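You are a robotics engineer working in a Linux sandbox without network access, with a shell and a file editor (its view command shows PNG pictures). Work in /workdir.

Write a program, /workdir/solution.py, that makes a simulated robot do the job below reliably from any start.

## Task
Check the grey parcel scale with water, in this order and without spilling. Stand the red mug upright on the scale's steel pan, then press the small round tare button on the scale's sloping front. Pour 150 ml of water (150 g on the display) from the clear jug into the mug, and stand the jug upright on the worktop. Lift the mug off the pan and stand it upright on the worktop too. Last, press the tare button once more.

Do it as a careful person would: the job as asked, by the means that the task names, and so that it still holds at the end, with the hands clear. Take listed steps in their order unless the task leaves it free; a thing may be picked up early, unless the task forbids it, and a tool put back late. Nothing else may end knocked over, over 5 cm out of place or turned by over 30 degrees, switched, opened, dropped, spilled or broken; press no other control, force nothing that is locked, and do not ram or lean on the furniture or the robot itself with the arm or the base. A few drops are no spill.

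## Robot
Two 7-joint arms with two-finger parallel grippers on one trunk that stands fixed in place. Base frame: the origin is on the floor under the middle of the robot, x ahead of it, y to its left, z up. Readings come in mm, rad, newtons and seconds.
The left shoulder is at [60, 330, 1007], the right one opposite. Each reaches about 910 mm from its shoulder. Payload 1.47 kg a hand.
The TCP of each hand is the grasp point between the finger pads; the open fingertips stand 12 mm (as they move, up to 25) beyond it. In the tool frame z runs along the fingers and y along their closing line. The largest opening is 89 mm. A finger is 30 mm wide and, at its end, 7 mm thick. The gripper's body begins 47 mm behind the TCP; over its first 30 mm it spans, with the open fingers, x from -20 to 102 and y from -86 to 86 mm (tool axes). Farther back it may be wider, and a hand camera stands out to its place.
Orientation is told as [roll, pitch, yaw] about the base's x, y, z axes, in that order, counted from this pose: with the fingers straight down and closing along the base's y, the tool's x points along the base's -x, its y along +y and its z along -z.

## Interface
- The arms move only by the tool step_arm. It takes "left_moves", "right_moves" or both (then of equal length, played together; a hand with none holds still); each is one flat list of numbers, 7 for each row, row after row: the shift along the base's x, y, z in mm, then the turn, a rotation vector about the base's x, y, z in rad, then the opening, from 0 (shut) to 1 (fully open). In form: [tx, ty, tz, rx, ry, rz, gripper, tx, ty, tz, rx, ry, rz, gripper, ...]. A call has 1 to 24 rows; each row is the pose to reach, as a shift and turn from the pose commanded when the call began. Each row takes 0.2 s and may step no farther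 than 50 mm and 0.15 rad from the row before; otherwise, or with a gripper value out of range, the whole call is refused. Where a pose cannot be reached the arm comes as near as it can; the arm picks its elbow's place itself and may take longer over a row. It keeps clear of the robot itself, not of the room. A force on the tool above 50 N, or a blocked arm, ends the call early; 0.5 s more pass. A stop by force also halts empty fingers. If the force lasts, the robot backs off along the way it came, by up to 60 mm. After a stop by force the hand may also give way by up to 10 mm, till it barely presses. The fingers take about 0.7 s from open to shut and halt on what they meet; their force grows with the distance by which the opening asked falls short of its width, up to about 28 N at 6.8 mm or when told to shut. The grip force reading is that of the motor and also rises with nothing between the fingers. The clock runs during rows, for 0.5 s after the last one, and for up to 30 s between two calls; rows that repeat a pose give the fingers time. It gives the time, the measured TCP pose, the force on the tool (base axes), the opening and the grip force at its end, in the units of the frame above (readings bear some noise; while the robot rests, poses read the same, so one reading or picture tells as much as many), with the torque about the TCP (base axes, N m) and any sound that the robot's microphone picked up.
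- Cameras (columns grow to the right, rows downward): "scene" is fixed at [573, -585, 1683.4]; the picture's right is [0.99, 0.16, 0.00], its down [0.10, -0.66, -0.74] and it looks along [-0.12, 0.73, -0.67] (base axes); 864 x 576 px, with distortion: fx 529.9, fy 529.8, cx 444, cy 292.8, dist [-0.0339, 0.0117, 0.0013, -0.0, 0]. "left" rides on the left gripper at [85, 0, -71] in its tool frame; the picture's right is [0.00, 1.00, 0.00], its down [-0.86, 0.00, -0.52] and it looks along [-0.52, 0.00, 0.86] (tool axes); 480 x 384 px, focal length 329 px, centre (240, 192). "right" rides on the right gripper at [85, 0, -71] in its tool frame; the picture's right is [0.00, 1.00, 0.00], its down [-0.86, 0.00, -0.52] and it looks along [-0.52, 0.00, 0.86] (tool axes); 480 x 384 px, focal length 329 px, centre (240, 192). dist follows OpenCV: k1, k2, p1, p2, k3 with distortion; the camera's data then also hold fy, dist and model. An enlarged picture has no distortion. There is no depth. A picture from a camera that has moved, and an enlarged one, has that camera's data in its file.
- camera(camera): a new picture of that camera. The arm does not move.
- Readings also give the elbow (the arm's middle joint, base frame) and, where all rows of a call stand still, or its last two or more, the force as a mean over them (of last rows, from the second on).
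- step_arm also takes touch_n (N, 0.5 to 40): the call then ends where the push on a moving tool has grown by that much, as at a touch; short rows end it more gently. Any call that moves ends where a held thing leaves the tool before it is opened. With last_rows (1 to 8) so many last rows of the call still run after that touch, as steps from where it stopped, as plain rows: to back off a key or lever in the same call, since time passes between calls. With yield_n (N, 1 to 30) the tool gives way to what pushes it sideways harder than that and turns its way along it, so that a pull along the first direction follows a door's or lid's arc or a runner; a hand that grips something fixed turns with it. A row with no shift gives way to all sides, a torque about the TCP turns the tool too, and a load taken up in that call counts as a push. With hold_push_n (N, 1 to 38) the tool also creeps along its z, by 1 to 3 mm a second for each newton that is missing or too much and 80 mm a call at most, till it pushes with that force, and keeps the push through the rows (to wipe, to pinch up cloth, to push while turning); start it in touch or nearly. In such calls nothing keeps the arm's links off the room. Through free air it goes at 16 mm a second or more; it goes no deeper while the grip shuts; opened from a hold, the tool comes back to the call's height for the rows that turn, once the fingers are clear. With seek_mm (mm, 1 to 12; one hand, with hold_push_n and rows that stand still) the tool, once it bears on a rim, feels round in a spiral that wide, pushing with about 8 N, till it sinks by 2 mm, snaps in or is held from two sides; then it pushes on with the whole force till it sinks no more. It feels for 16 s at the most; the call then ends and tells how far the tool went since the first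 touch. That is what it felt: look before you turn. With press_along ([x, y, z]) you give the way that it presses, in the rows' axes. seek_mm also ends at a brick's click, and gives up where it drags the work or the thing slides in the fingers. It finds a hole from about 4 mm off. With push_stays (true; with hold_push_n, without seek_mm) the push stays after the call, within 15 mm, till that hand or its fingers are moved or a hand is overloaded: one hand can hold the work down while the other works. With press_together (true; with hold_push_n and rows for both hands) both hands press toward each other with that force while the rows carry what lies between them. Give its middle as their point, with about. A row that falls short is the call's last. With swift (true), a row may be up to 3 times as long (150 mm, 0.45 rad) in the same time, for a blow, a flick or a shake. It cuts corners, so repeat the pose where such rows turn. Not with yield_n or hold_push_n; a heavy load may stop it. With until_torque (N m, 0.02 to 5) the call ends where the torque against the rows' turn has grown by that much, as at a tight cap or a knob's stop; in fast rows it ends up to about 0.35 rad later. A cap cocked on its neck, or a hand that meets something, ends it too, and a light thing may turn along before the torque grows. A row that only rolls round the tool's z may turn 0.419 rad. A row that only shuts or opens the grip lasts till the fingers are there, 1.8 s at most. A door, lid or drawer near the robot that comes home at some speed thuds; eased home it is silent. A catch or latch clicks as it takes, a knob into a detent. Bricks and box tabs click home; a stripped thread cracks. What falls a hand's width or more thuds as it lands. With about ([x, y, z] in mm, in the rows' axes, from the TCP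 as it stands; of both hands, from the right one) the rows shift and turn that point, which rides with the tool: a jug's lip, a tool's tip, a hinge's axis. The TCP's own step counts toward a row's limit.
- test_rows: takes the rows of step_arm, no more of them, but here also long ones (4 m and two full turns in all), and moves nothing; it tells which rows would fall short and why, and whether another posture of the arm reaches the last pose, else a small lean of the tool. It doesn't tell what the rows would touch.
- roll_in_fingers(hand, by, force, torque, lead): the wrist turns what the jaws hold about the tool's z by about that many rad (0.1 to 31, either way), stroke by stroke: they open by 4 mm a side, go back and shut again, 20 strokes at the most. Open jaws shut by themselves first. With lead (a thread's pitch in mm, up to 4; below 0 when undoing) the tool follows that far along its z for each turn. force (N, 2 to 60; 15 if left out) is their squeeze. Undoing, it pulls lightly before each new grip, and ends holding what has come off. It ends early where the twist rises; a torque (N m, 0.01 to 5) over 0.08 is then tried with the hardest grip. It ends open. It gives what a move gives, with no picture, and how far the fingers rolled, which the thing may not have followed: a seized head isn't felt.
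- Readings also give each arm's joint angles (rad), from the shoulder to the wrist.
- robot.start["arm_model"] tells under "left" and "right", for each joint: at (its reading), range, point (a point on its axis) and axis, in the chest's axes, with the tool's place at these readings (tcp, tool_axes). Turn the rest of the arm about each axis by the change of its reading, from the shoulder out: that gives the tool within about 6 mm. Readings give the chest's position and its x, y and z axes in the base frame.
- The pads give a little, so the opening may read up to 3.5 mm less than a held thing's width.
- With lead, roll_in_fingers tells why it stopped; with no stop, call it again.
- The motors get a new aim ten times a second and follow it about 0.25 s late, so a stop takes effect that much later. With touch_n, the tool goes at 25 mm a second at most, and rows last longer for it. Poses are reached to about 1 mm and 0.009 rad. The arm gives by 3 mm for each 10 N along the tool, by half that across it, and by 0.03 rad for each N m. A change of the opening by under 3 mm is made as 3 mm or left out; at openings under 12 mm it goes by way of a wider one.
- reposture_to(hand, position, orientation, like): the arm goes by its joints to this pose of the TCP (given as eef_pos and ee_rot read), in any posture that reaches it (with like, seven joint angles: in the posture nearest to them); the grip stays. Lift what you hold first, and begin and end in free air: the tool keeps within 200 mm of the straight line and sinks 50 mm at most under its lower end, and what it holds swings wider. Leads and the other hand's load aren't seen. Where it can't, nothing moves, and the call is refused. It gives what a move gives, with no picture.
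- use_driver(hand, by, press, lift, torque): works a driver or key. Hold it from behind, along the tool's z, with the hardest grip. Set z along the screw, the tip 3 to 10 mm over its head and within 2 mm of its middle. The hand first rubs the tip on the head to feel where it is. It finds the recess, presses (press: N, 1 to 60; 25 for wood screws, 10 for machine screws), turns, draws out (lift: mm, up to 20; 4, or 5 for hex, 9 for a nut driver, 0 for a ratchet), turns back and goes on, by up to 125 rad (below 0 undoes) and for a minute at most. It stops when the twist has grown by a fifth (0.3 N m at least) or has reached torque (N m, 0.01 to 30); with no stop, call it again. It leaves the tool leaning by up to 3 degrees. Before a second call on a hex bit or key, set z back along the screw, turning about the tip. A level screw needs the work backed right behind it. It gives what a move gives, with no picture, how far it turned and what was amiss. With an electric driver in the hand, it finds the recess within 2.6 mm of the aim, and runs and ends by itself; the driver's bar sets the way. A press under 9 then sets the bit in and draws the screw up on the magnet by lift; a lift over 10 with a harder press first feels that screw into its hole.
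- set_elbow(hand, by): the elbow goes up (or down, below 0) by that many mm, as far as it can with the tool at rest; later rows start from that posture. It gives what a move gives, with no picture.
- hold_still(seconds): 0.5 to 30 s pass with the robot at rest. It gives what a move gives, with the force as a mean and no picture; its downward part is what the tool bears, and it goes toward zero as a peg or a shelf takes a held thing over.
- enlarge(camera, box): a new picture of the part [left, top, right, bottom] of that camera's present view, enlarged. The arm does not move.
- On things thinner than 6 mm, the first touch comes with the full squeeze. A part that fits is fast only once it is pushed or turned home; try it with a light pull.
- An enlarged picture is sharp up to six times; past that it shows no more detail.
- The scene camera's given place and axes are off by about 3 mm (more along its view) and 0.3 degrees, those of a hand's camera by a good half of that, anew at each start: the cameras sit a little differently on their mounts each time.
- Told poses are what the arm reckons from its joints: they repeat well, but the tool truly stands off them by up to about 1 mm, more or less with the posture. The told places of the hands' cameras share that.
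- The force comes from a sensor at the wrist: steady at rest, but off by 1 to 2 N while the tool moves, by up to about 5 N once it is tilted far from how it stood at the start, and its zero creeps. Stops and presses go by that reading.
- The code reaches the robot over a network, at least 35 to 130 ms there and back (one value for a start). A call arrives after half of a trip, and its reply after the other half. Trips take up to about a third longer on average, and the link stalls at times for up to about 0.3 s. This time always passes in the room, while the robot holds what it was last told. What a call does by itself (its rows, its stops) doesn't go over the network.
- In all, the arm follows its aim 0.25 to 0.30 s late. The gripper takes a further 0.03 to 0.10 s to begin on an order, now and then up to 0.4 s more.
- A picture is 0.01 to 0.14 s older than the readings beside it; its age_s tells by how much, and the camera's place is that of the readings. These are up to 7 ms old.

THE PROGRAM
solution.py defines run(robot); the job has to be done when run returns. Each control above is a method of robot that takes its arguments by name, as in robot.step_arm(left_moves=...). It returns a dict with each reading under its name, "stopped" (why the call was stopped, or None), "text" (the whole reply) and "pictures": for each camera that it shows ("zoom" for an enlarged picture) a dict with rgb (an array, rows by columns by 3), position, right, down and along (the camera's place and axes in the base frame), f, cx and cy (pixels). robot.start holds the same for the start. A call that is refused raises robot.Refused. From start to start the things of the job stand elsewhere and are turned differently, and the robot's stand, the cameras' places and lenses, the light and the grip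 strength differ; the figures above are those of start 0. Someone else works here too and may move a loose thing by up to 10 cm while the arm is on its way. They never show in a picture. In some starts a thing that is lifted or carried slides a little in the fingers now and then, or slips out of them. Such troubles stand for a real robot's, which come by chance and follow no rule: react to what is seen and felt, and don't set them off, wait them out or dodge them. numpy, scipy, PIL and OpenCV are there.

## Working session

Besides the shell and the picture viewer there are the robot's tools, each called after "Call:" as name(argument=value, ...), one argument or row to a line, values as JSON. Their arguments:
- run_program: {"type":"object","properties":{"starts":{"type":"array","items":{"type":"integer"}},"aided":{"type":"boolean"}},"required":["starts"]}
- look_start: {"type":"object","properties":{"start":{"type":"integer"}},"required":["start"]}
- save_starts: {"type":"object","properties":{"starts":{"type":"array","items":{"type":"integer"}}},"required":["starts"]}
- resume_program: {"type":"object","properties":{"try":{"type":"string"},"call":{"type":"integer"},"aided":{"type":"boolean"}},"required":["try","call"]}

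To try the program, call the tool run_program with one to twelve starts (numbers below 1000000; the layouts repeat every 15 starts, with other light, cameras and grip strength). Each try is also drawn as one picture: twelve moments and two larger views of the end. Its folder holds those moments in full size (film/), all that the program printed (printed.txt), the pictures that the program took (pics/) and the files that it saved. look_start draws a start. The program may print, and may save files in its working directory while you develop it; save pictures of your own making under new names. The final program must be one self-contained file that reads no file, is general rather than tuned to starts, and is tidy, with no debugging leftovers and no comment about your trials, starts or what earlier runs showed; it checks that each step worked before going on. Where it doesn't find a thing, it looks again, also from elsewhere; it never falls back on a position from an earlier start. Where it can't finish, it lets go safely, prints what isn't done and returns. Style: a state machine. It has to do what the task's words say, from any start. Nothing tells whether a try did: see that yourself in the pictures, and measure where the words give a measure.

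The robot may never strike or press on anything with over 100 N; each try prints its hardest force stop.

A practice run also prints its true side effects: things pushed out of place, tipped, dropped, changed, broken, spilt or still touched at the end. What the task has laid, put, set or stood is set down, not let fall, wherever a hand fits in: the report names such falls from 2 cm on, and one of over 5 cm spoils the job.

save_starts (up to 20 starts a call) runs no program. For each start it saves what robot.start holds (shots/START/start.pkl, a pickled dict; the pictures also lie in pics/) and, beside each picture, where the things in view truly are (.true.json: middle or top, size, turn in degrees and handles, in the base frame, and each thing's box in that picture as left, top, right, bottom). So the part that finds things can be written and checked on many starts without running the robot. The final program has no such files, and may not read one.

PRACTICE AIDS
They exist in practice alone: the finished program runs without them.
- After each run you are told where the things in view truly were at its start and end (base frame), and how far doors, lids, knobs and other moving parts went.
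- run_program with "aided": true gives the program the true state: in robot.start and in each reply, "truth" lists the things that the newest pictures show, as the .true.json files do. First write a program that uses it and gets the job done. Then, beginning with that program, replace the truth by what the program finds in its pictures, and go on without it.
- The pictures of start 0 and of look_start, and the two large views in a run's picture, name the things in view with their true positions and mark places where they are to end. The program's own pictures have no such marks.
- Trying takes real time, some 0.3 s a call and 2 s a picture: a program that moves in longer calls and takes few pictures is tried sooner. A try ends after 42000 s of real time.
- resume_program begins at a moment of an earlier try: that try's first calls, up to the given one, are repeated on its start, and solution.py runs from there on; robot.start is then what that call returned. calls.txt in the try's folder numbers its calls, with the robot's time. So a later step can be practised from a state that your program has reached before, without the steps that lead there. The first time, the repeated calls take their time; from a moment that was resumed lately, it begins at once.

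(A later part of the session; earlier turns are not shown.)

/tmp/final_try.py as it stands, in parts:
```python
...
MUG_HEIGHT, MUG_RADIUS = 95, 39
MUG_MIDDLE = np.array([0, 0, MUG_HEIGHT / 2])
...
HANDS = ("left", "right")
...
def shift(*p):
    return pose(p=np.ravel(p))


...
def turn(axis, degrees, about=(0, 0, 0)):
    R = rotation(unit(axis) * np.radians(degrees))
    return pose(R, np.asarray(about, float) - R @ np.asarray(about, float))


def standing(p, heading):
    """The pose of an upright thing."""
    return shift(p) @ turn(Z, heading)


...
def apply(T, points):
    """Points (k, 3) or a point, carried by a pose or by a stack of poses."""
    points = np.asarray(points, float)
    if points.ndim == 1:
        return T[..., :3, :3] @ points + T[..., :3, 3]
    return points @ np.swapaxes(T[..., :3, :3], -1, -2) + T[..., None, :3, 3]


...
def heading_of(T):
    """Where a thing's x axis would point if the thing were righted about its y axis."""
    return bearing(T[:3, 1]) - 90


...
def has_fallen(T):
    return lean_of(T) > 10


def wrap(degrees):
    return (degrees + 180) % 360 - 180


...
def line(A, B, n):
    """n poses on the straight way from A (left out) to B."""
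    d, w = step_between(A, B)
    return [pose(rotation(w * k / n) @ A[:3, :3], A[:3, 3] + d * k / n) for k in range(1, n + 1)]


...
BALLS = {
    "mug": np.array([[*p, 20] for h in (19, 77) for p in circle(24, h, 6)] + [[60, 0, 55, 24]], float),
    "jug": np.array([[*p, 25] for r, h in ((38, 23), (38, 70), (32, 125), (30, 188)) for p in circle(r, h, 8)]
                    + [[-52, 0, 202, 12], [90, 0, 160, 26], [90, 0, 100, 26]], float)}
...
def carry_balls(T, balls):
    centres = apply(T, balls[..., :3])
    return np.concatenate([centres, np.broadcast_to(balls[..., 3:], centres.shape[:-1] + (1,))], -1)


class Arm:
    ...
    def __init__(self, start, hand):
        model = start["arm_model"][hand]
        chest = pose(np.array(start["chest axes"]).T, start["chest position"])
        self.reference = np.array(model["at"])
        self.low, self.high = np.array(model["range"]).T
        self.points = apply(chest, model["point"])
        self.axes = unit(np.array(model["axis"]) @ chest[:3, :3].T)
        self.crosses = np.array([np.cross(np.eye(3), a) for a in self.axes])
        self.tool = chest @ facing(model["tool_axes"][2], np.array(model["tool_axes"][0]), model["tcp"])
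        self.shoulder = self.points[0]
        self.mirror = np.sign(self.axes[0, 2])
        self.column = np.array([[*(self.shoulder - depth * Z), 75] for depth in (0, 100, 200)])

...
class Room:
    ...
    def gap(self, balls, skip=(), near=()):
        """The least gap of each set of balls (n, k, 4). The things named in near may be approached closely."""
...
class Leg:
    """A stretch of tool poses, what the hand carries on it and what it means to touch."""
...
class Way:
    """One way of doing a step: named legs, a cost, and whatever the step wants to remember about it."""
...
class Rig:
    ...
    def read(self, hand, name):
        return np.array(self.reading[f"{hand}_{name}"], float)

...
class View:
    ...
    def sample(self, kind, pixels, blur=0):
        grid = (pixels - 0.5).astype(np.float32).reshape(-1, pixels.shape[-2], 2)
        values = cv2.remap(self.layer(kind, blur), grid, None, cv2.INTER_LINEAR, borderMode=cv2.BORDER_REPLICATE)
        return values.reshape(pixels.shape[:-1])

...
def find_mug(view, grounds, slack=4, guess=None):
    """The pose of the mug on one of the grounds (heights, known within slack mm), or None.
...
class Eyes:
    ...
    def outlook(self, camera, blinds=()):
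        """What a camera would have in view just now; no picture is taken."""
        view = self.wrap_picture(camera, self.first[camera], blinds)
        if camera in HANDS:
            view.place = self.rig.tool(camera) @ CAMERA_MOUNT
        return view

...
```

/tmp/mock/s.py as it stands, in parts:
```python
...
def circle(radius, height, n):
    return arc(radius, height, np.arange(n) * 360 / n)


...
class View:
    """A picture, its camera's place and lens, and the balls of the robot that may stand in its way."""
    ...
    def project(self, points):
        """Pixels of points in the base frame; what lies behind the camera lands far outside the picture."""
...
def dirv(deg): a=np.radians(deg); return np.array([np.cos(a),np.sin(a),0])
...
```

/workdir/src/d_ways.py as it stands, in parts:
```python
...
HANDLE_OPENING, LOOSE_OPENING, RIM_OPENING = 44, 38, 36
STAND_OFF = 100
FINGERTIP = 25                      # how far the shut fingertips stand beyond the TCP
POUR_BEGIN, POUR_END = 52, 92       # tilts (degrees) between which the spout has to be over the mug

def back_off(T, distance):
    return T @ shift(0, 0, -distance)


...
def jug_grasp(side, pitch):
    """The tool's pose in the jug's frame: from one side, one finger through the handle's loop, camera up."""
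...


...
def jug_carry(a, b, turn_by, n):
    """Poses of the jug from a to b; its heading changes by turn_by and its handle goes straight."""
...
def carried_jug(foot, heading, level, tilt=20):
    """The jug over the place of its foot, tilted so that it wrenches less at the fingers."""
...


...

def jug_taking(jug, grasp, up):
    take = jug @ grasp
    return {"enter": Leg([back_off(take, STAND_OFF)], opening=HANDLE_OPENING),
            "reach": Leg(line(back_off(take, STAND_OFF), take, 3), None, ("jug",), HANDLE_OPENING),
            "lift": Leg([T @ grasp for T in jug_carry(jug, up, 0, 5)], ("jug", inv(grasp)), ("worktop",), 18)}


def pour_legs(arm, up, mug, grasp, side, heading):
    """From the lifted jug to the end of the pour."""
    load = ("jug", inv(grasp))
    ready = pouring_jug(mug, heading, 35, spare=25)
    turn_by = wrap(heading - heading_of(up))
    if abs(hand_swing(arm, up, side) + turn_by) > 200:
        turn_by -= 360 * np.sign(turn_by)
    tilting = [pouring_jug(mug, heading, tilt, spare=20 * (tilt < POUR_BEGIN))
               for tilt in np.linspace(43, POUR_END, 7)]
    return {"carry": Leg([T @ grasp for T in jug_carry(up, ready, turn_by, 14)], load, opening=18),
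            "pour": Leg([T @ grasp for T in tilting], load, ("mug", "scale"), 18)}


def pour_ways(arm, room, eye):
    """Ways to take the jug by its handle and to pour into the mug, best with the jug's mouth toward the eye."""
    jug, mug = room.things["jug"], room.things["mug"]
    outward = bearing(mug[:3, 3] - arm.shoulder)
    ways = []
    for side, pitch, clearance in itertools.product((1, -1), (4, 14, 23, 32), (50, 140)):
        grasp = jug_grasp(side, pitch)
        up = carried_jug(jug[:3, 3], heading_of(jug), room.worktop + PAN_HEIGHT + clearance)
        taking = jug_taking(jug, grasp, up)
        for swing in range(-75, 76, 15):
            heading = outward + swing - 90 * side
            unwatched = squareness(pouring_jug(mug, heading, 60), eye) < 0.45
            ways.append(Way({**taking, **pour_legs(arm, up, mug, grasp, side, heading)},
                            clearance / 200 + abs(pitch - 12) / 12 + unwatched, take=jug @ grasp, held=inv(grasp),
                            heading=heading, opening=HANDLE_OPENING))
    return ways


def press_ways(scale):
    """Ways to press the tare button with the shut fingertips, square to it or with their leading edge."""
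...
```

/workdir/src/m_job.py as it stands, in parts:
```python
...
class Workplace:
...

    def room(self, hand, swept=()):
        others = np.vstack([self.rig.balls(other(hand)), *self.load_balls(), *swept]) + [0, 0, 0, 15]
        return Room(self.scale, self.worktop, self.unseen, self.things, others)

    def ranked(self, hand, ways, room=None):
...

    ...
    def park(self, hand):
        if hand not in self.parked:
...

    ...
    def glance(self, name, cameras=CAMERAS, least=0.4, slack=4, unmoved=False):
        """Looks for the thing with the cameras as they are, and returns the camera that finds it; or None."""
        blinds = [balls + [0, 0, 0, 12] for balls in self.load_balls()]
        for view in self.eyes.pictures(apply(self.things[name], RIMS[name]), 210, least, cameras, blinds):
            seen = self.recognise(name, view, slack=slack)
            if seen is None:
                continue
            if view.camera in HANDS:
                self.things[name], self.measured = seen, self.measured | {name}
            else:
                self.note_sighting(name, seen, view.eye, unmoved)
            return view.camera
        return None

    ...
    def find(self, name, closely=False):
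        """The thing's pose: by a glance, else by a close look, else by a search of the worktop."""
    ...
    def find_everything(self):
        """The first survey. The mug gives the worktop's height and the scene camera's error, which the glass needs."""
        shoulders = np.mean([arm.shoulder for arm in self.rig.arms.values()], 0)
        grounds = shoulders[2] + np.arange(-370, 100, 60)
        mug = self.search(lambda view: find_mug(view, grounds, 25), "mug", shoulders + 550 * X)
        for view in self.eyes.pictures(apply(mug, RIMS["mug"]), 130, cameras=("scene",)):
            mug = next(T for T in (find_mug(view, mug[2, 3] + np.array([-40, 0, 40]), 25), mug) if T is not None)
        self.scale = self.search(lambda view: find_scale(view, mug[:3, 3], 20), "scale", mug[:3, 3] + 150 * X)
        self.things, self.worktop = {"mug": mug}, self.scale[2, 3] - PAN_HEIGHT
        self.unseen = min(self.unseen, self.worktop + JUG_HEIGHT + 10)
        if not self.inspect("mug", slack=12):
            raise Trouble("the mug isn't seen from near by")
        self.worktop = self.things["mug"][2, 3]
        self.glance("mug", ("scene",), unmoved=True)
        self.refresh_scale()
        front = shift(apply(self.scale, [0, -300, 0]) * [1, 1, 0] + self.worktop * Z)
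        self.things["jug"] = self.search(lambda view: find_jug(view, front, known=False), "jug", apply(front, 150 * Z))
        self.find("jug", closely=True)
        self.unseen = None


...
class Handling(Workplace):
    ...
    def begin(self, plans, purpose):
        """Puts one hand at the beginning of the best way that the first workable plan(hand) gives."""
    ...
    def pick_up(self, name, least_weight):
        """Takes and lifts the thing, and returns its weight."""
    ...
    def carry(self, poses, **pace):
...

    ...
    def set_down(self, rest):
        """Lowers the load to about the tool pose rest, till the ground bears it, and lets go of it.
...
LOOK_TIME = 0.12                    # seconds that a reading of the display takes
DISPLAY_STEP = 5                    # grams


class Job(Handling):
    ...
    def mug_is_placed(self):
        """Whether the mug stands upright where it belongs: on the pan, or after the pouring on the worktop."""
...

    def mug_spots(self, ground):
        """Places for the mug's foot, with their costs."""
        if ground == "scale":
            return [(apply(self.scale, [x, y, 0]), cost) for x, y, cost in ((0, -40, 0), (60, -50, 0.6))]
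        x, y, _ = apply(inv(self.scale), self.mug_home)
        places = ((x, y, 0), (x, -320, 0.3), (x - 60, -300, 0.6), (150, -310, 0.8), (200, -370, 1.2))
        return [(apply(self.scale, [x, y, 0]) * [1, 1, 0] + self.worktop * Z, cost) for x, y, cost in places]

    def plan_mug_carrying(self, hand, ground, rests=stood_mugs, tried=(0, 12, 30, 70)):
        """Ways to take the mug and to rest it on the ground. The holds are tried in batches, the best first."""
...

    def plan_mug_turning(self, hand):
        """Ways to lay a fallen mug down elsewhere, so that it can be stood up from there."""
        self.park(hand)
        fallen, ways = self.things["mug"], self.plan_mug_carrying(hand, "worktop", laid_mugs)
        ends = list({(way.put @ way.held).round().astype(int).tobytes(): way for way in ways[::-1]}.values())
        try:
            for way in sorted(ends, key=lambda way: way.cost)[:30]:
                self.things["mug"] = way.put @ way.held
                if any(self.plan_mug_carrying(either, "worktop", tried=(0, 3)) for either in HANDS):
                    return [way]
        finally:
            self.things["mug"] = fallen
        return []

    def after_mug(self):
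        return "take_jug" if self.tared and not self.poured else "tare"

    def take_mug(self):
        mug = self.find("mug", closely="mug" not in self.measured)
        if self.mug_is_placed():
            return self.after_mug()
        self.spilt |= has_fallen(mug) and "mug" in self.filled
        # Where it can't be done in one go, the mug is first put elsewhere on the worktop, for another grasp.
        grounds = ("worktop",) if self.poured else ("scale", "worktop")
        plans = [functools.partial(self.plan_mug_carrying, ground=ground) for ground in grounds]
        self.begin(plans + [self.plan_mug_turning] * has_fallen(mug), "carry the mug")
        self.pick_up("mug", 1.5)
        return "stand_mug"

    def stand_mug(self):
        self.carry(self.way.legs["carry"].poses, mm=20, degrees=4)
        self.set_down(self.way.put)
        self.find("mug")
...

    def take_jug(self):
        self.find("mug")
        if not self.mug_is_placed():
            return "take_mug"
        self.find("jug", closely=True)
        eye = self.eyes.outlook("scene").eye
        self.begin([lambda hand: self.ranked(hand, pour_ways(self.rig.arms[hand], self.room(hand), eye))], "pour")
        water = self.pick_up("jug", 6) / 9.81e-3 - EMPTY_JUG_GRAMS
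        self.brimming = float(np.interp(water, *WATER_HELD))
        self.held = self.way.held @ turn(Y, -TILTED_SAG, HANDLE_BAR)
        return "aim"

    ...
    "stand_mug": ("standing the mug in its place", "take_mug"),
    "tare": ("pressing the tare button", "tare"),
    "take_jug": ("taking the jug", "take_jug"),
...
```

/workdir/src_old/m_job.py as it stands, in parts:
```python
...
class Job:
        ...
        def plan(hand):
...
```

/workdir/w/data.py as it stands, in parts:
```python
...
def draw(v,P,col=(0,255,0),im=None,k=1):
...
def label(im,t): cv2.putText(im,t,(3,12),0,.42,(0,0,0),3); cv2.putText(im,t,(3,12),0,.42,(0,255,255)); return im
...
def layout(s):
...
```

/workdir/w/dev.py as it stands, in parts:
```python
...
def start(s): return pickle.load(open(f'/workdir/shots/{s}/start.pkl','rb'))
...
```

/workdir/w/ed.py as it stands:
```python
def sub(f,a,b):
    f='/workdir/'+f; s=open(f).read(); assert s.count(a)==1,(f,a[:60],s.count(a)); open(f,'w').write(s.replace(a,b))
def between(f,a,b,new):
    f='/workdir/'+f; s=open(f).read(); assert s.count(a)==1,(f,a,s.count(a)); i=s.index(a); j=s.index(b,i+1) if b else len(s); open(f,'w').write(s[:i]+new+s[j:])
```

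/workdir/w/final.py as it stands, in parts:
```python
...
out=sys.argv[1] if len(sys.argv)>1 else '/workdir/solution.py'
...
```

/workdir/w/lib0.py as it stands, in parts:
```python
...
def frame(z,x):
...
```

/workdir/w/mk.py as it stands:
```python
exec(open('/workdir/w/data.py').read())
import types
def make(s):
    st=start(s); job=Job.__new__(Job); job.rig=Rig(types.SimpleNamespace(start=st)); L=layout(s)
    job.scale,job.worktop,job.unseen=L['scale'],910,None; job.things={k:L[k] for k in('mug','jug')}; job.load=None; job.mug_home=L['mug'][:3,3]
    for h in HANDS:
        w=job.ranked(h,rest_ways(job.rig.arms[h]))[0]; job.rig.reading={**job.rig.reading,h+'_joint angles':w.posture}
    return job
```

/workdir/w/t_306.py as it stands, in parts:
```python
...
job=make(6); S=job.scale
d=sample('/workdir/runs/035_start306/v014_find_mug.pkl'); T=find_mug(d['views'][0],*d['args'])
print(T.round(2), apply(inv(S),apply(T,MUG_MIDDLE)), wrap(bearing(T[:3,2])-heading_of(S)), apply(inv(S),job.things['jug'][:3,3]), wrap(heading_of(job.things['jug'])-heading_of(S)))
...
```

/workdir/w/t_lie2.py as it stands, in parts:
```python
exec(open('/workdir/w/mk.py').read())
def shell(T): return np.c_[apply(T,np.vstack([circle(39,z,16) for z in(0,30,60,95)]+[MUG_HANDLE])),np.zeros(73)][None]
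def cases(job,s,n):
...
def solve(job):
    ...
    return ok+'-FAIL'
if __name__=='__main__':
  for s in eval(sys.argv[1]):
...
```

```bash
cd /workdir && cp -r src src_bak_035 && cat > /tmp/e.py <<'EOF'
import sys; sys.path.insert(0,'/workdir/w')
from ed import *
f='src/d_ways.py'
between(f,'def jug_taking','def pour_legs','''def jug_taking(jug, grasp, up, touches=("worktop",)):
    take = jug @ grasp
    return {"enter": Leg([back_off(take, STAND_OFF)], opening=HANDLE_OPENING),
            "reach": Leg(line(back_off(take, STAND_OFF), take, 3), None, ("jug",), HANDLE_OPENING),
            "lift": Leg([T @ grasp for T in jug_carry(jug, up, 0, 5)], ("jug", inv(grasp)), touches, 18)}


def jug_shifting(room, spots):
    """Ways to lift the jug over a mug's height and to stand it on one of the spots (place, cost)."""
    jug, level = room.things["jug"], room.worktop + MUG_HEIGHT + 25
    ways = []
    for side, pitch, (spot, cost), turn_by in itertools.product((1, -1), JUG_PITCHES, spots, (0, 40, -40)):
        grasp, end = jug_grasp(side, pitch), standing(spot, heading_of(jug) + turn_by)
        up, over = (carried_jug(T[:3, 3], heading_of(T), level) for T in (jug, end))
        load, put = ("jug", inv(grasp)), end @ grasp
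        legs = {**jug_taking(jug, grasp, up, ("worktop", "mug")),
                "carry": Leg([T @ grasp for T in jug_carry(up, over, turn_by, 6)], load, opening=18),
                "lower": Leg([T @ grasp for T in jug_carry(over, end, 0, 4)], load, ("worktop",), 18),
                "leave": Leg(line(put, back_off(put, STAND_OFF), 2), None, ("jug",), HANDLE_OPENING)}
        ways.append(Way(legs, cost + abs(pitch - 12) / 12 + abs(turn_by) / 40, take=jug @ grasp, put=put,
                        held=inv(grasp), opening=HANDLE_OPENING))
    return ways


''')
sub(f,'(1, -1), (4, 14, 23, 32), (50, 140)','(1, -1), JUG_PITCHES, (50, 140)')
sub(f,'STAND_OFF = 100\n','STAND_OFF = 100\nJUG_PITCHES = (4, 14, 23, 32)       # degrees by which the hand on the jug\'s handle may point down\n')
f='src/m_job.py'
sub(f,'''        self.begin(plans + [self.plan_mug_turning] * has_fallen(mug), "carry the mug")
''','''        try:
            self.begin(plans + [self.plan_mug_turning] * has_fallen(mug), "carry the mug")
        except NoWay:
            if self.from_mug(self.things["jug"][:3, 3]) > ELBOW_ROOM:
                raise
            return "shift_jug"
''')
sub(f,'''    def take_jug(self):
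''','''    def plan_jug_shifting(self, hand):
        spots = [self.on_worktop(x, y) for x, y in itertools.product((-95, -20, 130, 205), (-310, -400))]
        spots = [(spot, norm(spot - self.things["jug"][:3, 3]) / 200 + 600 / self.from_mug(spot))
                 for spot in spots if self.from_mug(spot) > ELBOW_ROOM + 10]
        return self.ranked(hand, jug_shifting(self.room(hand), spots))

    def shift_jug(self):
        """Makes room round a mug that has come to rest close to the jug."""
        self.find("jug", closely=True)
        self.begin([self.plan_jug_shifting], "move the jug aside")
        self.pick_up("jug", 6)
        self.carry(self.way.legs["carry"].poses, mm=18, degrees=3)
        self.set_down(self.way.put)
        self.find("jug")
        return "take_mug"

    def take_jug(self):
''')
sub(f,'''        return [(apply(self.scale, [x, y, 0]) * [1, 1, 0] + self.worktop * Z, cost) for x, y, cost in places]
''','''        return [(self.on_worktop(x, y), cost) for x, y, cost in places]

    def from_mug(self, point):
        return norm((point - apply(self.things["mug"], MUG_MIDDLE))[:2])
''')
sub(f,'''        front = shift(apply(self.scale, [0, -300, 0]) * [1, 1, 0] + self.worktop * Z)
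''','''        front = shift(self.on_worktop(0, -300))
''')
sub(f,'''    def room(self, hand, swept=()):
''','''    def on_worktop(self, x, y):
        """The point of the worktop at x and y in the scale's frame."""
        return apply(self.scale, [x, y, 0]) * [1, 1, 0] + self.worktop * Z

    def room(self, hand, swept=()):
''')
sub(f,'''DISPLAY_STEP = 5                    # grams
''','''DISPLAY_STEP = 5                    # grams
ELBOW_ROOM = 200                    # a jug that is nearer to the mug than this may be in the hand's way
''')
sub(f,'''    "tare": ("pressing''','''    "shift_jug": ("moving the jug away from the mug", "take_mug"),
    "tare": ("pressing''')
EOF
python3 /tmp/e.py && python3 w/final.py /tmp/final_try.py; cat > w/t_lie3.py <<'EOF'
src_=open('/workdir/w/t_lie2.py').read(); exec(src_[:src_.index("if __name__")])
for s,i in eval(sys.argv[1]):
    job=make(s); S=job.scale; t=time.process_time()
    if i=='r': d=sample('/workdir/runs/035_start306/v014_find_mug.pkl'); T=find_mug(d['views'][0],*d['args'])
    else: T=list(cases(job,s,8))[i][0]
    job.things['mug']=T; out=[]; J=job.things['jug']
    W=sorted([w[0] for w in (job.plan_jug_shifting(h) for h in HANDS) if w],key=lambda w:w.cost)
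    if not W: print(s,i,'no shift',round(job.from_mug(J[:3,3])),flush=True); continue
    w=W[0]; job.things['jug']=w.put@w.held
    ok=solve(job); job.things['mug']=standing(apply(S,[0,-40,0]),heading_of(S)-90)
    eye=np.array(start(s)['pictures']['scene']['position'])
    for h in HANDS:
        P=job.ranked(h,pour_ways(job.rig.arms[h],job.room(h),eye))
        if P: break
    B=[h for h in HANDS if job.ranked(h,press_ways(S))]
    print(s,i,w.hand,'%.1f'%w.cost,apply(inv(S),J[:3,3])[:2].round(),'->',apply(inv(S),job.things['jug'][:3,3])[:2].round(),ok,'pour',P and (h,round(P[0].cost,1)),'press',B,'%.0fs'%(time.process_time()-t),flush=True)
EOF
export OMP_NUM_THREADS=1; (timeout 570 python3 w/t_lie3.py "[(6,'r'),(2,0),(4,6),(6,6),(8,7),(12,3),(14,1),(14,2)]" > /tmp/l0.txt 2>&1 & timeout 570 python3 w/t_lie3.py "[(14,3),(1,6),(3,5),(5,0),(9,4),(11,2),(13,5),(13,7)]" > /tmp/l1.txt 2>&1; wait); cat /tmp/l0.txt /tmp/l1.txt
```

```text
2092 lines; long: [] while: 0
unused local laid_mugs {'arm'}
undefined set()
6 r no shift 179
2 0 right 3.6 [ -39. -305.] -> [ -95. -400.] -FAIL[0, 0, 0] pour ('left', np.float64(4.8)) press ['left', 'right'] 4s
4 6 left 4.3 [   1. -356.] -> [-100. -310.] ls4 pour ('left', np.float64(1.5)) press ['left', 'right'] 5s
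6 6 no shift 131
8 7 left 4.8 [  40. -417.] -> [ -95. -400.] ls3 pour ('left', np.float64(3.7)) press ['left', 'right'] 4s
12 3 no shift 142
14 1 left 4.4 [  45. -316.] -> [ -95. -400.] ls3 pour ('left', np.float64(1.7)) press ['left', 'right'] 4s
14 2 left 4.2 [  45. -316.] -> [ -95. -400.] ls4 pour ('left', np.float64(1.7)) press ['left', 'right'] 4s
14 3 left 5.1 [  45. -316.] -> [ -95. -400.] rs3 pour ('left', np.float64(1.7)) press ['left', 'right'] 7s
1 6 no shift 155
3 5 left 5.1 [  21. -357.] -> [ -95. -310.] ls6 pour ('left', np.float64(2.6)) press ['left', 'right'] 3s
5 0 right 5.7 [ -25. -303.] -> [ -95. -400.] ls4 pour ('left', np.float64(4.2)) press ['left', 'right'] 3s
9 4 left 4.9 [  -1. -393.] -> [ -95. -400.] ls3 pour ('left', np.float64(2.1)) press ['left', 'right'] 5s
11 2 no shift 136
13 5 right 5.0 [  37. -352.] -> [ -95. -310.] ls5 pour ('left', np.float64(3.7)) press ['left', 'right'] 3s
13 7 right 5.1 [  37. -352.] -> [ -95. -310.] ls5 pour ('left', np.float64(3.7)) press ['left', 'right'] 3s
```

```bash
cd /workdir && cat > w/t_lie4.py <<'EOF'
src_=open('/workdir/w/t_lie2.py').read(); exec(src_[:src_.index("if __name__")])
def upto(ways,n): return [Way(dict(list(w.legs.items())[:n]),w.cost) for w in ways]
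for s,i in eval(sys.argv[1]):
    job=make(s); S=job.scale; t=time.process_time()
    if i=='r': d=sample('/workdir/runs/035_start306/v014_find_mug.pkl'); T=find_mug(d['views'][0],*d['args'])
    else: T=list(cases(job,s,8))[i][0]
    job.things['mug']=T; out=[]; J=job.things['jug']
    R=job.ranked; job.ranked=lambda h,w:w
    W=job.plan_jug_shifting('left')
    print(s,i,len(W),[(h,[len(R(h,upto(W,n))) for n in range(1,7)]) for h in HANDS],flush=True)
EOF
timeout 500 python3 w/t_lie4.py "[(6,'r'),(6,6),(12,3),(1,6),(11,2)]"
```

```text
6 r 0 [('left', [0, 0, 0, 0, 0, 0]), ('right', [0, 0, 0, 0, 0, 0])]
6 6 0 [('left', [0, 0, 0, 0, 0, 0]), ('right', [0, 0, 0, 0, 0, 0])]
12 3 0 [('left', [0, 0, 0, 0, 0, 0]), ('right', [0, 0, 0, 0, 0, 0])]
1 6 0 [('left', [0, 0, 0, 0, 0, 0]), ('right', [0, 0, 0, 0, 0, 0])]
11 2 0 [('left', [0, 0, 0, 0, 0, 0]), ('right', [0, 0, 0, 0, 0, 0])]
```

```bash
cd /workdir && cat > /tmp/e.py <<'EOF'
import sys; sys.path.insert(0,'/workdir/w')
from ed import *
f='src/m_job.py'
between(f,'    def plan_jug_shifting','    def shift_jug','''    def plan_jug_shifting(self, hand):
        jug = self.things["jug"][:3, 3]
        spots = [self.on_worktop(x, y) for x, y in itertools.product((-95, -20, 200, 280), (-310, -400))]
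        spots = [(spot, norm(spot - jug) / 300 + 1000 / self.from_mug(spot))
                 for spot in spots if self.from_mug(spot) > self.from_mug(jug) + 30]
        return self.ranked(hand, jug_shifting(self.room(hand), spots))

''')
sub(f,'ELBOW_ROOM = 200','ELBOW_ROOM = 220')
EOF
python3 /tmp/e.py; timeout 200 python3 w/t_lie4.py "[(6,'r'),(6,6),(12,3),(1,6),(11,2)]"
export OMP_NUM_THREADS=1; (timeout 370 python3 w/t_lie3.py "[(6,'r'),(2,0),(4,6),(6,6),(8,7),(12,3),(14,1),(14,2)]" > /tmp/l0.txt 2>&1 & timeout 370 python3 w/t_lie3.py "[(14,3),(1,6),(3,5),(5,0),(9,4),(11,2),(13,5),(13,7)]" > /tmp/l1.txt 2>&1; wait); cat /tmp/l0.txt /tmp/l1.txt
cat > /tmp/t.py <<'EOF'
exec(open('/workdir/w/mk.py').read())
ims=[]
for s in range(15):
    S=layout(s)['scale']; v=View(start(s)['pictures']['scene'],'scene')
    P=np.vstack([apply(S@shift(x,y,-105),circle(62,0,24)) for x in (-95,280) for y in (-310,-400)])
    im=draw(v,P); c=v.project(P).mean(0).astype(int); x0=np.clip(c[0]-220,0,im.shape[1]-440); y0=np.clip(c[1]-170,0,im.shape[0]-330)
    ims.append(label(cv2.resize(im[y0:y0+330,x0:x0+440],(320,240),interpolation=cv2.INTER_AREA),str(s)))
cv2.imwrite('/workdir/w/a.png',np.vstack([np.hstack(ims[i:i+5]) for i in (0,5,10)]))
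EOF
python3 /tmp/t.py
```

```text
6 r 48 [('left', [18, 18, 18, 6, 5, 2]), ('right', [24, 24, 24, 8, 8, 8])]
6 6 96 [('left', [36, 36, 36, 18, 15, 9]), ('right', [48, 36, 36, 15, 15, 15])]
12 3 96 [('left', [36, 36, 36, 16, 14, 9]), ('right', [72, 72, 72, 35, 35, 35])]
1 6 72 [('left', [36, 36, 36, 28, 21, 12]), ('right', [54, 54, 45, 16, 12, 4])]
11 2 96 [('left', [48, 36, 36, 18, 17, 9]), ('right', [48, 36, 36, 32, 31, 27])]
6 r right 6.8 [ -93. -387.] -> [ 280. -400.] ls3 pour [] press ['left', 'right'] 7s
2 0 right 4.9 [ -39. -305.] -> [ -95. -400.] -FAIL[0, 0, 0] pour ('left', np.float64(4.8)) press ['left', 'right'] 4s
4 6 left 5.8 [   1. -356.] -> [-100. -310.] ls4 pour ('left', np.float64(1.5)) press ['left', 'right'] 5s
6 6 right 7.7 [ -93. -387.] -> [ 280. -310.] ls2 pour [] press ['left', 'right'] 7s
8 7 left 6.2 [  40. -417.] -> [ -95. -400.] ls3 pour ('left', np.float64(3.7)) press ['left', 'right'] 4s
12 3 right 7.2 [-126. -301.] -> [ 280. -400.] ls3 pour ('left', np.float64(2.5)) press ['left', 'right'] 5s
14 1 left 5.6 [  45. -316.] -> [ -95. -400.] ls3 pour ('left', np.float64(1.7)) press ['left', 'right'] 4s
14 2 left 5.3 [  45. -316.] -> [ -95. -400.] ls4 pour ('left', np.float64(1.7)) press ['left', 'right'] 4s
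14 3 left 6.6 [  45. -316.] -> [ -95. -400.] rs3 pour ('left', np.float64(1.7)) press ['left', 'right'] 7s
1 6 left 7.0 [  49. -438.] -> [ -95. -400.] ls5 pour ('left', np.float64(2.6)) press ['left', 'right'] 4s
3 5 left 6.5 [  21. -357.] -> [ -95. -400.] ls5 pour ('left', np.float64(1.8)) press ['left', 'right'] 4s
5 0 right 6.7 [ -25. -303.] -> [ -95. -310.] ls5 pour ('left', np.float64(2.9)) press ['left', 'right'] 4s
9 4 left 6.6 [  -1. -393.] -> [ -95. -400.] ls3 pour ('left', np.float64(2.1)) press ['left', 'right'] 6s
11 2 right 6.9 [ -44. -362.] -> [ -95. -310.] ls4 pour ('left', np.float64(4.2)) press ['left', 'right'] 4s
13 5 right 6.3 [  37. -352.] -> [ -95. -310.] ls5 pour ('left', np.float64(3.7)) press ['left', 'right'] 4s
13 7 right 6.4 [  37. -352.] -> [ -95. -310.] ls5 pour ('left', np.float64(3.7)) press ['left', 'right'] 3s
```

View /workdir/w/a.png

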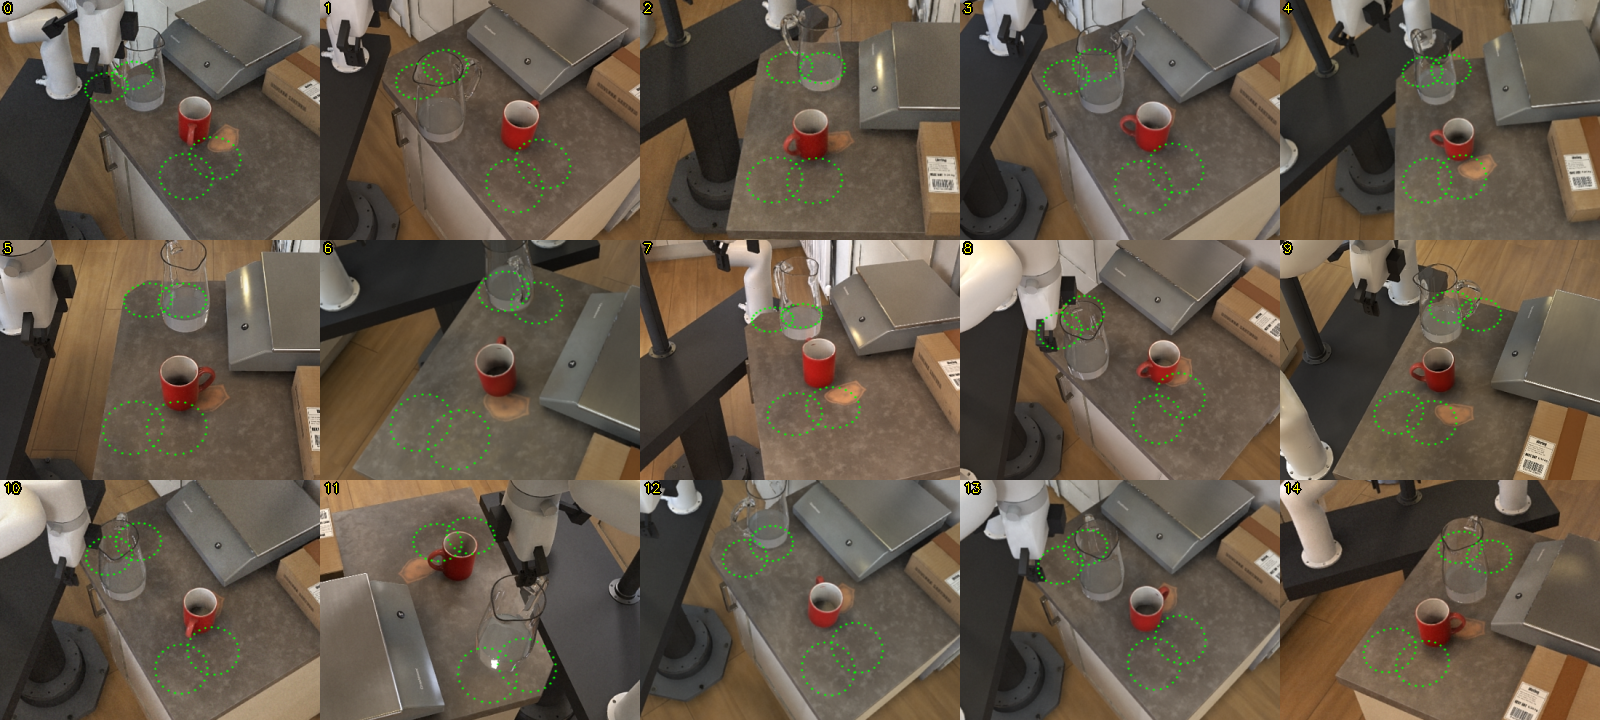

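```bash
cd /workdir && cat > /tmp/e.py <<'EOF'
import sys; sys.path.insert(0,'/workdir/w')
from ed import *
f='src/m_job.py'
between(f,'    def plan_jug_shifting','    def shift_jug','''    def plan_pouring(self, hand):
        return self.ranked(hand, pour_ways(self.rig.arms[hand], self.room(hand), self.eyes.outlook("scene").eye))

    def plan_jug_shifting(self, hand):
        """Ways to stand the jug farther from the mug, where it can be taken for pouring."""
        self.park(hand)
        jug = self.things["jug"][:3, 3]
        spots = [self.on_worktop(x, y) for x, y in itertools.product((-70, 200, 280), (-310, -400))]
        spots = [(spot, norm(spot - jug) / 300 + 1000 / self.from_mug(spot))
                 for spot in spots if self.from_mug(spot) > self.from_mug(jug) + 25]
        ways = self.ranked(hand, jug_shifting(self.room(hand), spots))
        return self.leading_on(ways, "jug", self.plan_pouring, mug=self.scale @ shift(-40 * Y) @ turn(Z, 90))

''')
between(f,'    def plan_mug_turning','    def after_mug','''    def leading_on(self, ways, name, plan, **others):
        """The best of the ways to put the thing elsewhere, such that plan(hand) then has a way for one of the hands."""
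        things, ends = self.things, {(way.put @ way.held).round().astype(int).tobytes(): way for way in ways[::-1]}
        try:
            for way in sorted(ends.values(), key=lambda way: way.cost)[:30]:
                self.things = {**things, **others, name: way.put @ way.held}
                if any(map(plan, HANDS)):
                    return [way]
        finally:
            self.things = things
        return []

    def plan_mug_turning(self, hand):
        """Ways to lay a fallen mug down elsewhere, so that it can be stood up from there."""
        self.park(hand)
        return self.leading_on(self.plan_mug_carrying(hand, "worktop", laid_mugs), "mug",
                               functools.partial(self.plan_mug_carrying, ground="worktop", tried=(0, 3)))

''')
sub(f,'''        eye = self.eyes.outlook("scene").eye
        self.begin([lambda hand: self.ranked(hand, pour_ways(self.rig.arms[hand], self.room(hand), eye))], "pour")
''','''        self.begin([self.plan_pouring], "pour")
''')
f='src/d_ways.py'
sub(f,'spots, (0, 40, -40)):','spots, range(-135, 136, 45)):')
sub(f,'abs(turn_by) / 40','abs(turn_by) / 90')
EOF
python3 /tmp/e.py; python3 w/final.py /tmp/final_try.py
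sed -i 's/^    return job/    job.eyes=Eyes(job.rig); job.parked=set(HANDS); return job/' w/mk.py
export OMP_NUM_THREADS=1; (timeout 370 python3 w/t_lie3.py "[(6,'r'),(2,0),(4,6),(6,6),(8,7),(12,3),(14,1),(14,2)]" > /tmp/l0.txt 2>&1 & timeout 370 python3 w/t_lie3.py "[(14,3),(1,6),(3,5),(5,0),(9,4),(11,2),(13,5),(13,7)]" > /tmp/l1.txt 2>&1; wait); cat /tmp/l0.txt /tmp/l1.txt
cat > w/t_moved.py <<'EOF'
exec(open('/workdir/w/mk.py').read())
for s in eval(sys.argv[1]):
    job=make(s); S=job.scale; rng=np.random.default_rng(s); J=job.things['jug']; M=job.things['mug']; out=[]
    for i in range(6):
        for _ in range(999):
            a=rng.uniform(0,360); T=shift(dirv(a)*rng.uniform(40,100))@J@turn(Z,rng.uniform(-30,30)); x,y,_=apply(inv(S),T[:3,3]); h=apply(inv(S)@T,[112,0,0])
            if x>-110 and -450<y<-270: break
        job.things={'jug':T,'mug':standing(apply(S,[0,-40,0]),heading_of(M))}
        for h in HANDS:
            P=job.plan_pouring(h)
            if P: break
        out.append('%s%.1f'%(h[0],P[0].cost) if P else 'FAIL(%d,%d,%d)'%(x,y,wrap(heading_of(T)-heading_of(S))))
    for i in range(5):
        for _ in range(999):
            a=rng.uniform(0,360); T=shift(dirv(a)*rng.uniform(40,100))@M@turn(Z,rng.uniform(-30,30)); x,y,_=apply(inv(S),T[:3,3])
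            job.things={'jug':J,'mug':T}
            if -450<y<-250 and job.room('left').gap(carry_balls(T,BALLS['mug'])[None],('mug','worktop'))[0]>10: break
        for g,h in itertools.product(('scale','worktop'),HANDS):
            P=job.plan_mug_carrying(h,g)
            if P: break
        out.append('M%s%s%.1f'%(h[0],g[0],P[0].cost) if P else 'MFAIL(%d,%d,%d)'%(x,y,wrap(heading_of(T)-heading_of(S))))
    print(s,*out,flush=True)
EOF
(timeout 200 python3 w/t_moved.py "range(0,15,2)" > /tmp/l0.txt 2>&1 & timeout 200 python3 w/t_moved.py "range(1,15,2)" > /tmp/l1.txt 2>&1; wait); cat /tmp/l0.txt /tmp/l1.txt
```

```text
2102 lines; long: [] while: 0
unused local laid_mugs {'arm'}
undefined set()
6 r left 7.6 [ -93. -387.] -> [ 280. -400.] ls3 pour [] press ['left', 'right'] 15s
2 0 right 5.2 [ -39. -305.] -> [ -70. -400.] -FAIL[0, 0, 0] pour ('left', np.float64(3.9)) press ['left', 'right'] 6s
4 6 left 6.0 [   1. -356.] -> [ -75. -310.] ls4 pour ('left', np.float64(1.5)) press ['left', 'right'] 7s
6 6 left 7.8 [ -93. -387.] -> [ 280. -400.] ls2 pour [] press ['left', 'right'] 14s
8 7 left 6.6 [  40. -417.] -> [ -70. -400.] ls3 pour ('left', np.float64(4.3)) press ['left', 'right'] 6s
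12 3 right 6.7 [-126. -301.] -> [ 280. -400.] ls3 pour ('left', np.float64(2.7)) press ['left', 'right'] 7s
14 1 left 5.6 [  45. -316.] -> [ -70. -310.] ls4 pour ('left', np.float64(1.4)) press ['left', 'right'] 6s
14 2 left 5.5 [  45. -316.] -> [ -70. -400.] ls4 pour ('left', np.float64(1.7)) press ['left', 'right'] 7s
14 3 left 6.1 [  45. -316.] -> [ -70. -310.] rs3 pour ('left', np.float64(1.4)) press ['left', 'right'] 11s
1 6 left 7.4 [  49. -438.] -> [ -70. -400.] ls4 pour ('left', np.float64(2.5)) press ['left', 'right'] 9s
3 5 left 6.3 [  21. -357.] -> [ -70. -400.] ls5 pour ('left', np.float64(2.0)) press ['left', 'right'] 6s
5 0 right 6.9 [ -25. -303.] -> [ -70. -310.] ls5 pour ('left', np.float64(2.7)) press ['left', 'right'] 7s
9 4 right 6.5 [  -1. -393.] -> [ -70. -400.] ls3 pour ('left', np.float64(1.8)) press ['left', 'right'] 8s
11 2 right 7.6 [ -44. -362.] -> [ -70. -310.] ls4 pour ('left', np.float64(4.8)) press ['left', 'right'] 5s
13 5 right 6.2 [  37. -352.] -> [ -70. -310.] ls5 pour ('left', np.float64(3.1)) press ['left', 'right'] 6s
13 7 right 6.4 [  37. -352.] -> [ -70. -310.] ls5 pour ('left', np.float64(3.1)) press ['left', 'right'] 6s
0 l2.8 l3.2 l3.3 l1.5 l1.7 l2.8 Mls1.8 Mls1.8 Mls1.6 Mls1.5 Mls2.1
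2 l1.8 l3.9 l2.4 l4.7 l1.7 l1.9 Mls2.6 Mls4.4 Mls4.9 Mls2.9 Mls3.6
4 l3.3 l1.9 l3.3 l3.8 l4.1 l3.0 Mls1.9 Mls2.7 Mls1.7 Mls2.4 Mls1.7
6 l3.6 l3.4 FAIL(-27,-313,69) l4.0 l3.9 l3.4 Mls1.7 Mls1.6 Mls2.0 Mls1.4 Mls1.9
8 l3.6 l3.4 l1.9 l3.6 l2.7 l2.3 Mls2.9 Mls1.7 Mls2.1 Mls2.9 Mls3.6
10 l1.9 l4.1 l1.8 l2.6 l2.9 l1.6 Mls2.1 Mls1.6 Mls1.5 Mls1.6 Mls1.4
12 l3.5 l3.4 l2.8 l3.3 l4.4 l3.5 Mls2.6 Mls1.6 Mls1.8 Mls2.4 Mrs3.0
14 l2.5 l1.9 l1.9 l3.0 l2.9 l1.1 Mls4.3 Mls3.4 Mls2.9 Mls3.1 Mls6.8
1 l2.5 l2.1 l2.5 l2.4 l4.0 l2.1 Mls2.5 Mls3.8 Mls1.9 Mls3.4 Mls1.8
3 FAIL(33,-304,117) l4.0 l4.0 FAIL(25,-294,100) l4.3 FAIL(70,-329,107) Mls2.6 Mls4.1 Mls5.6 Mls2.5 Mls4.4
5 l3.0 l2.6 l2.3 l1.6 l1.6 l2.5 Mls1.8 Mls1.7 Mls1.9 Mls2.2 Mls2.2
7 l4.6 l3.7 l2.1 l3.0 l4.8 l2.1 Mls2.0 Mls1.7 Mls2.6 Mls2.4 Mls2.4
9 l2.4 l3.7 l2.3 l3.1 l3.6 l1.6 Mls1.7 Mls1.9 Mls1.6 Mls1.4 Mls2.8
11 r2.0 l3.3 l3.4 l5.3 l4.4 l4.6 Mls1.7 Mls1.7 Mls1.8 Mls1.5 Mls1.5
13 l1.4 l1.3 l2.1 l1.4 l2.3 l3.9 Mls2.2 Mls2.2 Mls1.8 Mls3.4 Mls4.6
```

```bash
cd /workdir && cat > /tmp/t.py <<'EOF'
exec(open('/workdir/w/mk.py').read())
def upto(ways,n): return [Way(dict(list(w.legs.items())[:n]),w.cost) for w in ways]
for s,x,y,a in ((6,-27,-313,69),(3,33,-304,117),(3,25,-294,100),(3,70,-329,107),(3,21,-357,99),(3,21,-275,90),(6,280,-400,50)):
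    job=make(s); S=job.scale; M=job.things['mug']
    job.things={'jug':standing(job.on_worktop(x,y),heading_of(S)+a),'mug':standing(apply(S,[0,-40,0]),heading_of(M))}
    R=job.ranked; job.ranked=lambda h,w:w
    print(s,x,y,a,[(h,[len(R(h,upto(job.plan_pouring(h),n))) for n in range(1,6)]) for h in HANDS],flush=True)
EOF
timeout 500 python3 /tmp/t.py
```

```text
6 -27 -313 69 [('left', [66, 66, 66, 2, 0]), ('right', [88, 88, 44, 4, 0])]
3 33 -304 117 [('left', [88, 88, 88, 0, 0]), ('right', [88, 88, 55, 4, 0])]
3 25 -294 100 [('left', [88, 88, 88, 0, 0]), ('right', [0, 0, 0, 0, 0])]
3 70 -329 107 [('left', [88, 88, 88, 0, 0]), ('right', [88, 88, 44, 2, 0])]
3 21 -357 99 [('left', [88, 88, 88, 7, 3]), ('right', [66, 66, 33, 3, 0])]
3 21 -275 90 [('left', [88, 0, 0, 0, 0]), ('right', [0, 0, 0, 0, 0])]
6 280 -400 50 [('left', [44, 0, 0, 0, 0]), ('right', [0, 0, 0, 0, 0])]
```

```bash
cd /workdir && cat > /tmp/e.py <<'EOF'
import sys; sys.path.insert(0,'/workdir/w')
from ed import *
f='src/m_job.py'
between(f,'    def plan_jug_shifting','    def take_jug','''    def plan_jug_shifting(self, hand):
        """Ways to stand the jug clear of the mug, and such that it can be taken for pouring."""
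        self.park(hand)
        jug = self.things["jug"][:3, 3]
        spots = [jug] + [self.on_worktop(x, y) for x, y in itertools.product((-70, 30, 200, 280), (-310, -400))]
        spots = [(spot, norm(spot - jug) / 300 + 1000 / self.from_mug(spot))
                 for spot in spots if self.from_mug(spot) > min(self.from_mug(jug) + 25, ELBOW_ROOM)]
        mug = self.things["mug"] if self.mug_is_placed() else self.scale @ shift(-40 * Y) @ turn(Z, -90)
        ways = self.ranked(hand, jug_shifting(self.room(hand), spots))
        return self.leading_on(ways, "jug", self.plan_pouring, mug=mug)

    def shift_jug(self):
        self.pick_up("jug", 6)
        self.carry(self.way.legs["shift"].poses, mm=18, degrees=3)
        self.set_down(self.way.put)
        self.find("jug")
        return "take_mug"

''')
between(f,'''        try:
            self.begin(plans + [self.plan_mug_turning]''','        self.pick_up("mug", 1.5)','''        plans += [self.plan_mug_turning] * has_fallen(mug)
        if self.from_mug(self.things["jug"][:3, 3]) < ELBOW_ROOM:
            plans.append(self.plan_jug_shifting)
        if "shift" in self.begin(plans, "carry the mug").legs:
            return "shift_jug"
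''')
sub(f,'''        self.begin([self.plan_pouring], "pour")
''','''        if "shift" in self.begin([self.plan_pouring, self.plan_jug_shifting], "pour").legs:
            return "shift_jug"
''')
sub(f,'"moving the jug away from the mug"','"standing the jug in a handier place"')
f='src/d_ways.py'
sub(f,'''"carry": Leg([T @ grasp for T in jug_carry(up, over, turn_by, 6)]''','''"shift": Leg([T @ grasp for T in jug_carry(up, over, turn_by, 8)]''')
EOF
python3 /tmp/e.py; python3 w/final.py /tmp/final_try.py; grep -n "def has_fallen" -A3 src/*.py
cat > /tmp/t.py <<'EOF'
exec(open('/workdir/w/mk.py').read())
for s,x,y,a in ((6,-27,-313,69),(3,33,-304,117),(3,25,-294,100),(3,70,-329,107),(3,21,-357,99),(3,21,-275,90),(9,0,-290,100),(1,40,-330,86),(1,0,-300,70)):
    job=make(s); S=job.scale; M=job.things['mug']; job.poured=False; t=time.process_time()
    job.things={'jug':standing(job.on_worktop(x,y),heading_of(S)+a),'mug':standing(apply(S,[0,-40,0]),heading_of(M))}
    direct=[h for h in HANDS if job.plan_pouring(h)]
    W=sorted([w[0] for w in (job.plan_jug_shifting(h) for h in HANDS) if w],key=lambda w:w.cost)
    if not W: print(s,x,y,a,direct,'none'); continue
    w=W[0]; job.things['jug']=J=w.put@w.held
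    print(s,x,y,a,direct,w.hand,round(w.cost,1),apply(inv(S),J[:3,3])[:2].round(),round(wrap(heading_of(J)-heading_of(S))),[(len(p),round(p[0].cost,1)) for p in map(job.plan_pouring,HANDS) if p],'%.0fs'%(time.process_time()-t),flush=True)
EOF
sed -i 's/job.parked=set(HANDS); return job/job.parked=set(HANDS); job.poured=False; return job/' w/mk.py
export OMP_NUM_THREADS=1; (timeout 500 python3 /tmp/t.py > /tmp/l0.txt 2>&1 & timeout 500 python3 w/t_lie3.py "[(6,'r'),(2,0),(4,6),(6,6),(8,7),(12,3),(14,1),(14,2),(14,3),(1,6),(3,5),(5,0),(9,4),(11,2),(13,5),(13,7)]" > /tmp/l1.txt 2>&1; wait); cat /tmp/l0.txt /tmp/l1.txt
```

```text
2100 lines; long: [] while: 0
unused local laid_mugs {'arm'}
undefined set()
src/b_geom.py:70:def has_fallen(T):
src/b_geom.py-71-    return lean_of(T) > 10
src/b_geom.py-72-
src/b_geom.py-73-
6 -27 -313 69 [] right 4.3 [ -70. -400.] 69 [(5, np.float64(3.4))] 9s
3 33 -304 117 [] right 4.6 [  30. -400.] 117 [(12, np.float64(3.5))] 8s
3 25 -294 100 [] left 5.2 [  30. -400.] 100 [(7, np.float64(3.9))] 6s
3 70 -329 107 [] right 4.2 [  30. -400.] 107 [(5, np.float64(4.1))] 8s
3 21 -357 99 ['left'] left 4.2 [  30. -400.] 99 [(7, np.float64(3.6))] 8s
3 21 -275 90 [] none
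9 0 -290 100 ['left'] left 5.1 [ -70. -400.] 100 [(61, np.float64(1.9))] 8s
1 40 -330 86 ['left'] left 4.2 [  30. -400.] 86 [(19, np.float64(2.4))] 6s
1 0 -300 70 ['left'] left 5.1 [ -70. -400.] 70 [(23, np.float64(1.9))] 8s
6 r left 8.5 [ -93. -387.] -> [ 280. -400.] ls3 pour ('left', np.float64(3.4)) press ['left', 'right'] 15s
2 0 right 5.2 [ -39. -305.] -> [ -70. -400.] -FAIL[0, 0, 0] pour ('left', np.float64(3.9)) press ['left', 'right'] 7s
4 6 left 6.0 [   1. -356.] -> [ -75. -310.] ls4 pour ('left', np.float64(1.5)) press ['left', 'right'] 7s
6 6 left 8.7 [ -93. -387.] -> [ 280. -400.] ls2 pour ('left', np.float64(3.4)) press ['left', 'right'] 20s
8 7 left 6.6 [  40. -417.] -> [ -70. -400.] ls3 pour ('left', np.float64(4.3)) press ['left', 'right'] 6s
12 3 right 6.7 [-126. -301.] -> [ 280. -400.] ls3 pour ('left', np.float64(2.7)) press ['left', 'right'] 7s
14 1 left 5.6 [  45. -316.] -> [ -70. -310.] ls4 pour ('left', np.float64(1.4)) press ['left', 'right'] 7s
14 2 left 5.5 [  45. -316.] -> [ -70. -400.] ls4 pour ('left', np.float64(1.7)) press ['left', 'right'] 8s
14 3 left 6.1 [  45. -316.] -> [ -70. -310.] rs3 pour ('left', np.float64(1.4)) press ['left', 'right'] 11s
1 6 left 7.4 [  49. -438.] -> [ -70. -400.] ls4 pour ('left', np.float64(2.5)) press ['left', 'right'] 9s
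3 5 left 6.3 [  21. -357.] -> [ -70. -400.] ls5 pour ('left', np.float64(2.0)) press ['left', 'right'] 7s
5 0 right 6.9 [ -25. -303.] -> [ -70. -310.] ls5 pour ('left', np.float64(2.7)) press ['left', 'right'] 7s
9 4 right 6.5 [  -1. -393.] -> [ -70. -400.] ls3 pour ('left', np.float64(1.8)) press ['left', 'right'] 9s
11 2 right 7.6 [ -44. -362.] -> [ -70. -310.] ls4 pour ('left', np.float64(4.8)) press ['left', 'right'] 5s
13 5 right 6.2 [  37. -352.] -> [ -70. -310.] ls5 pour ('left', np.float64(3.1)) press ['left', 'right'] 7s
13 7 right 6.4 [  37. -352.] -> [ -70. -310.] ls5 pour ('left', np.float64(3.1)) press ['left', 'right'] 7s
```

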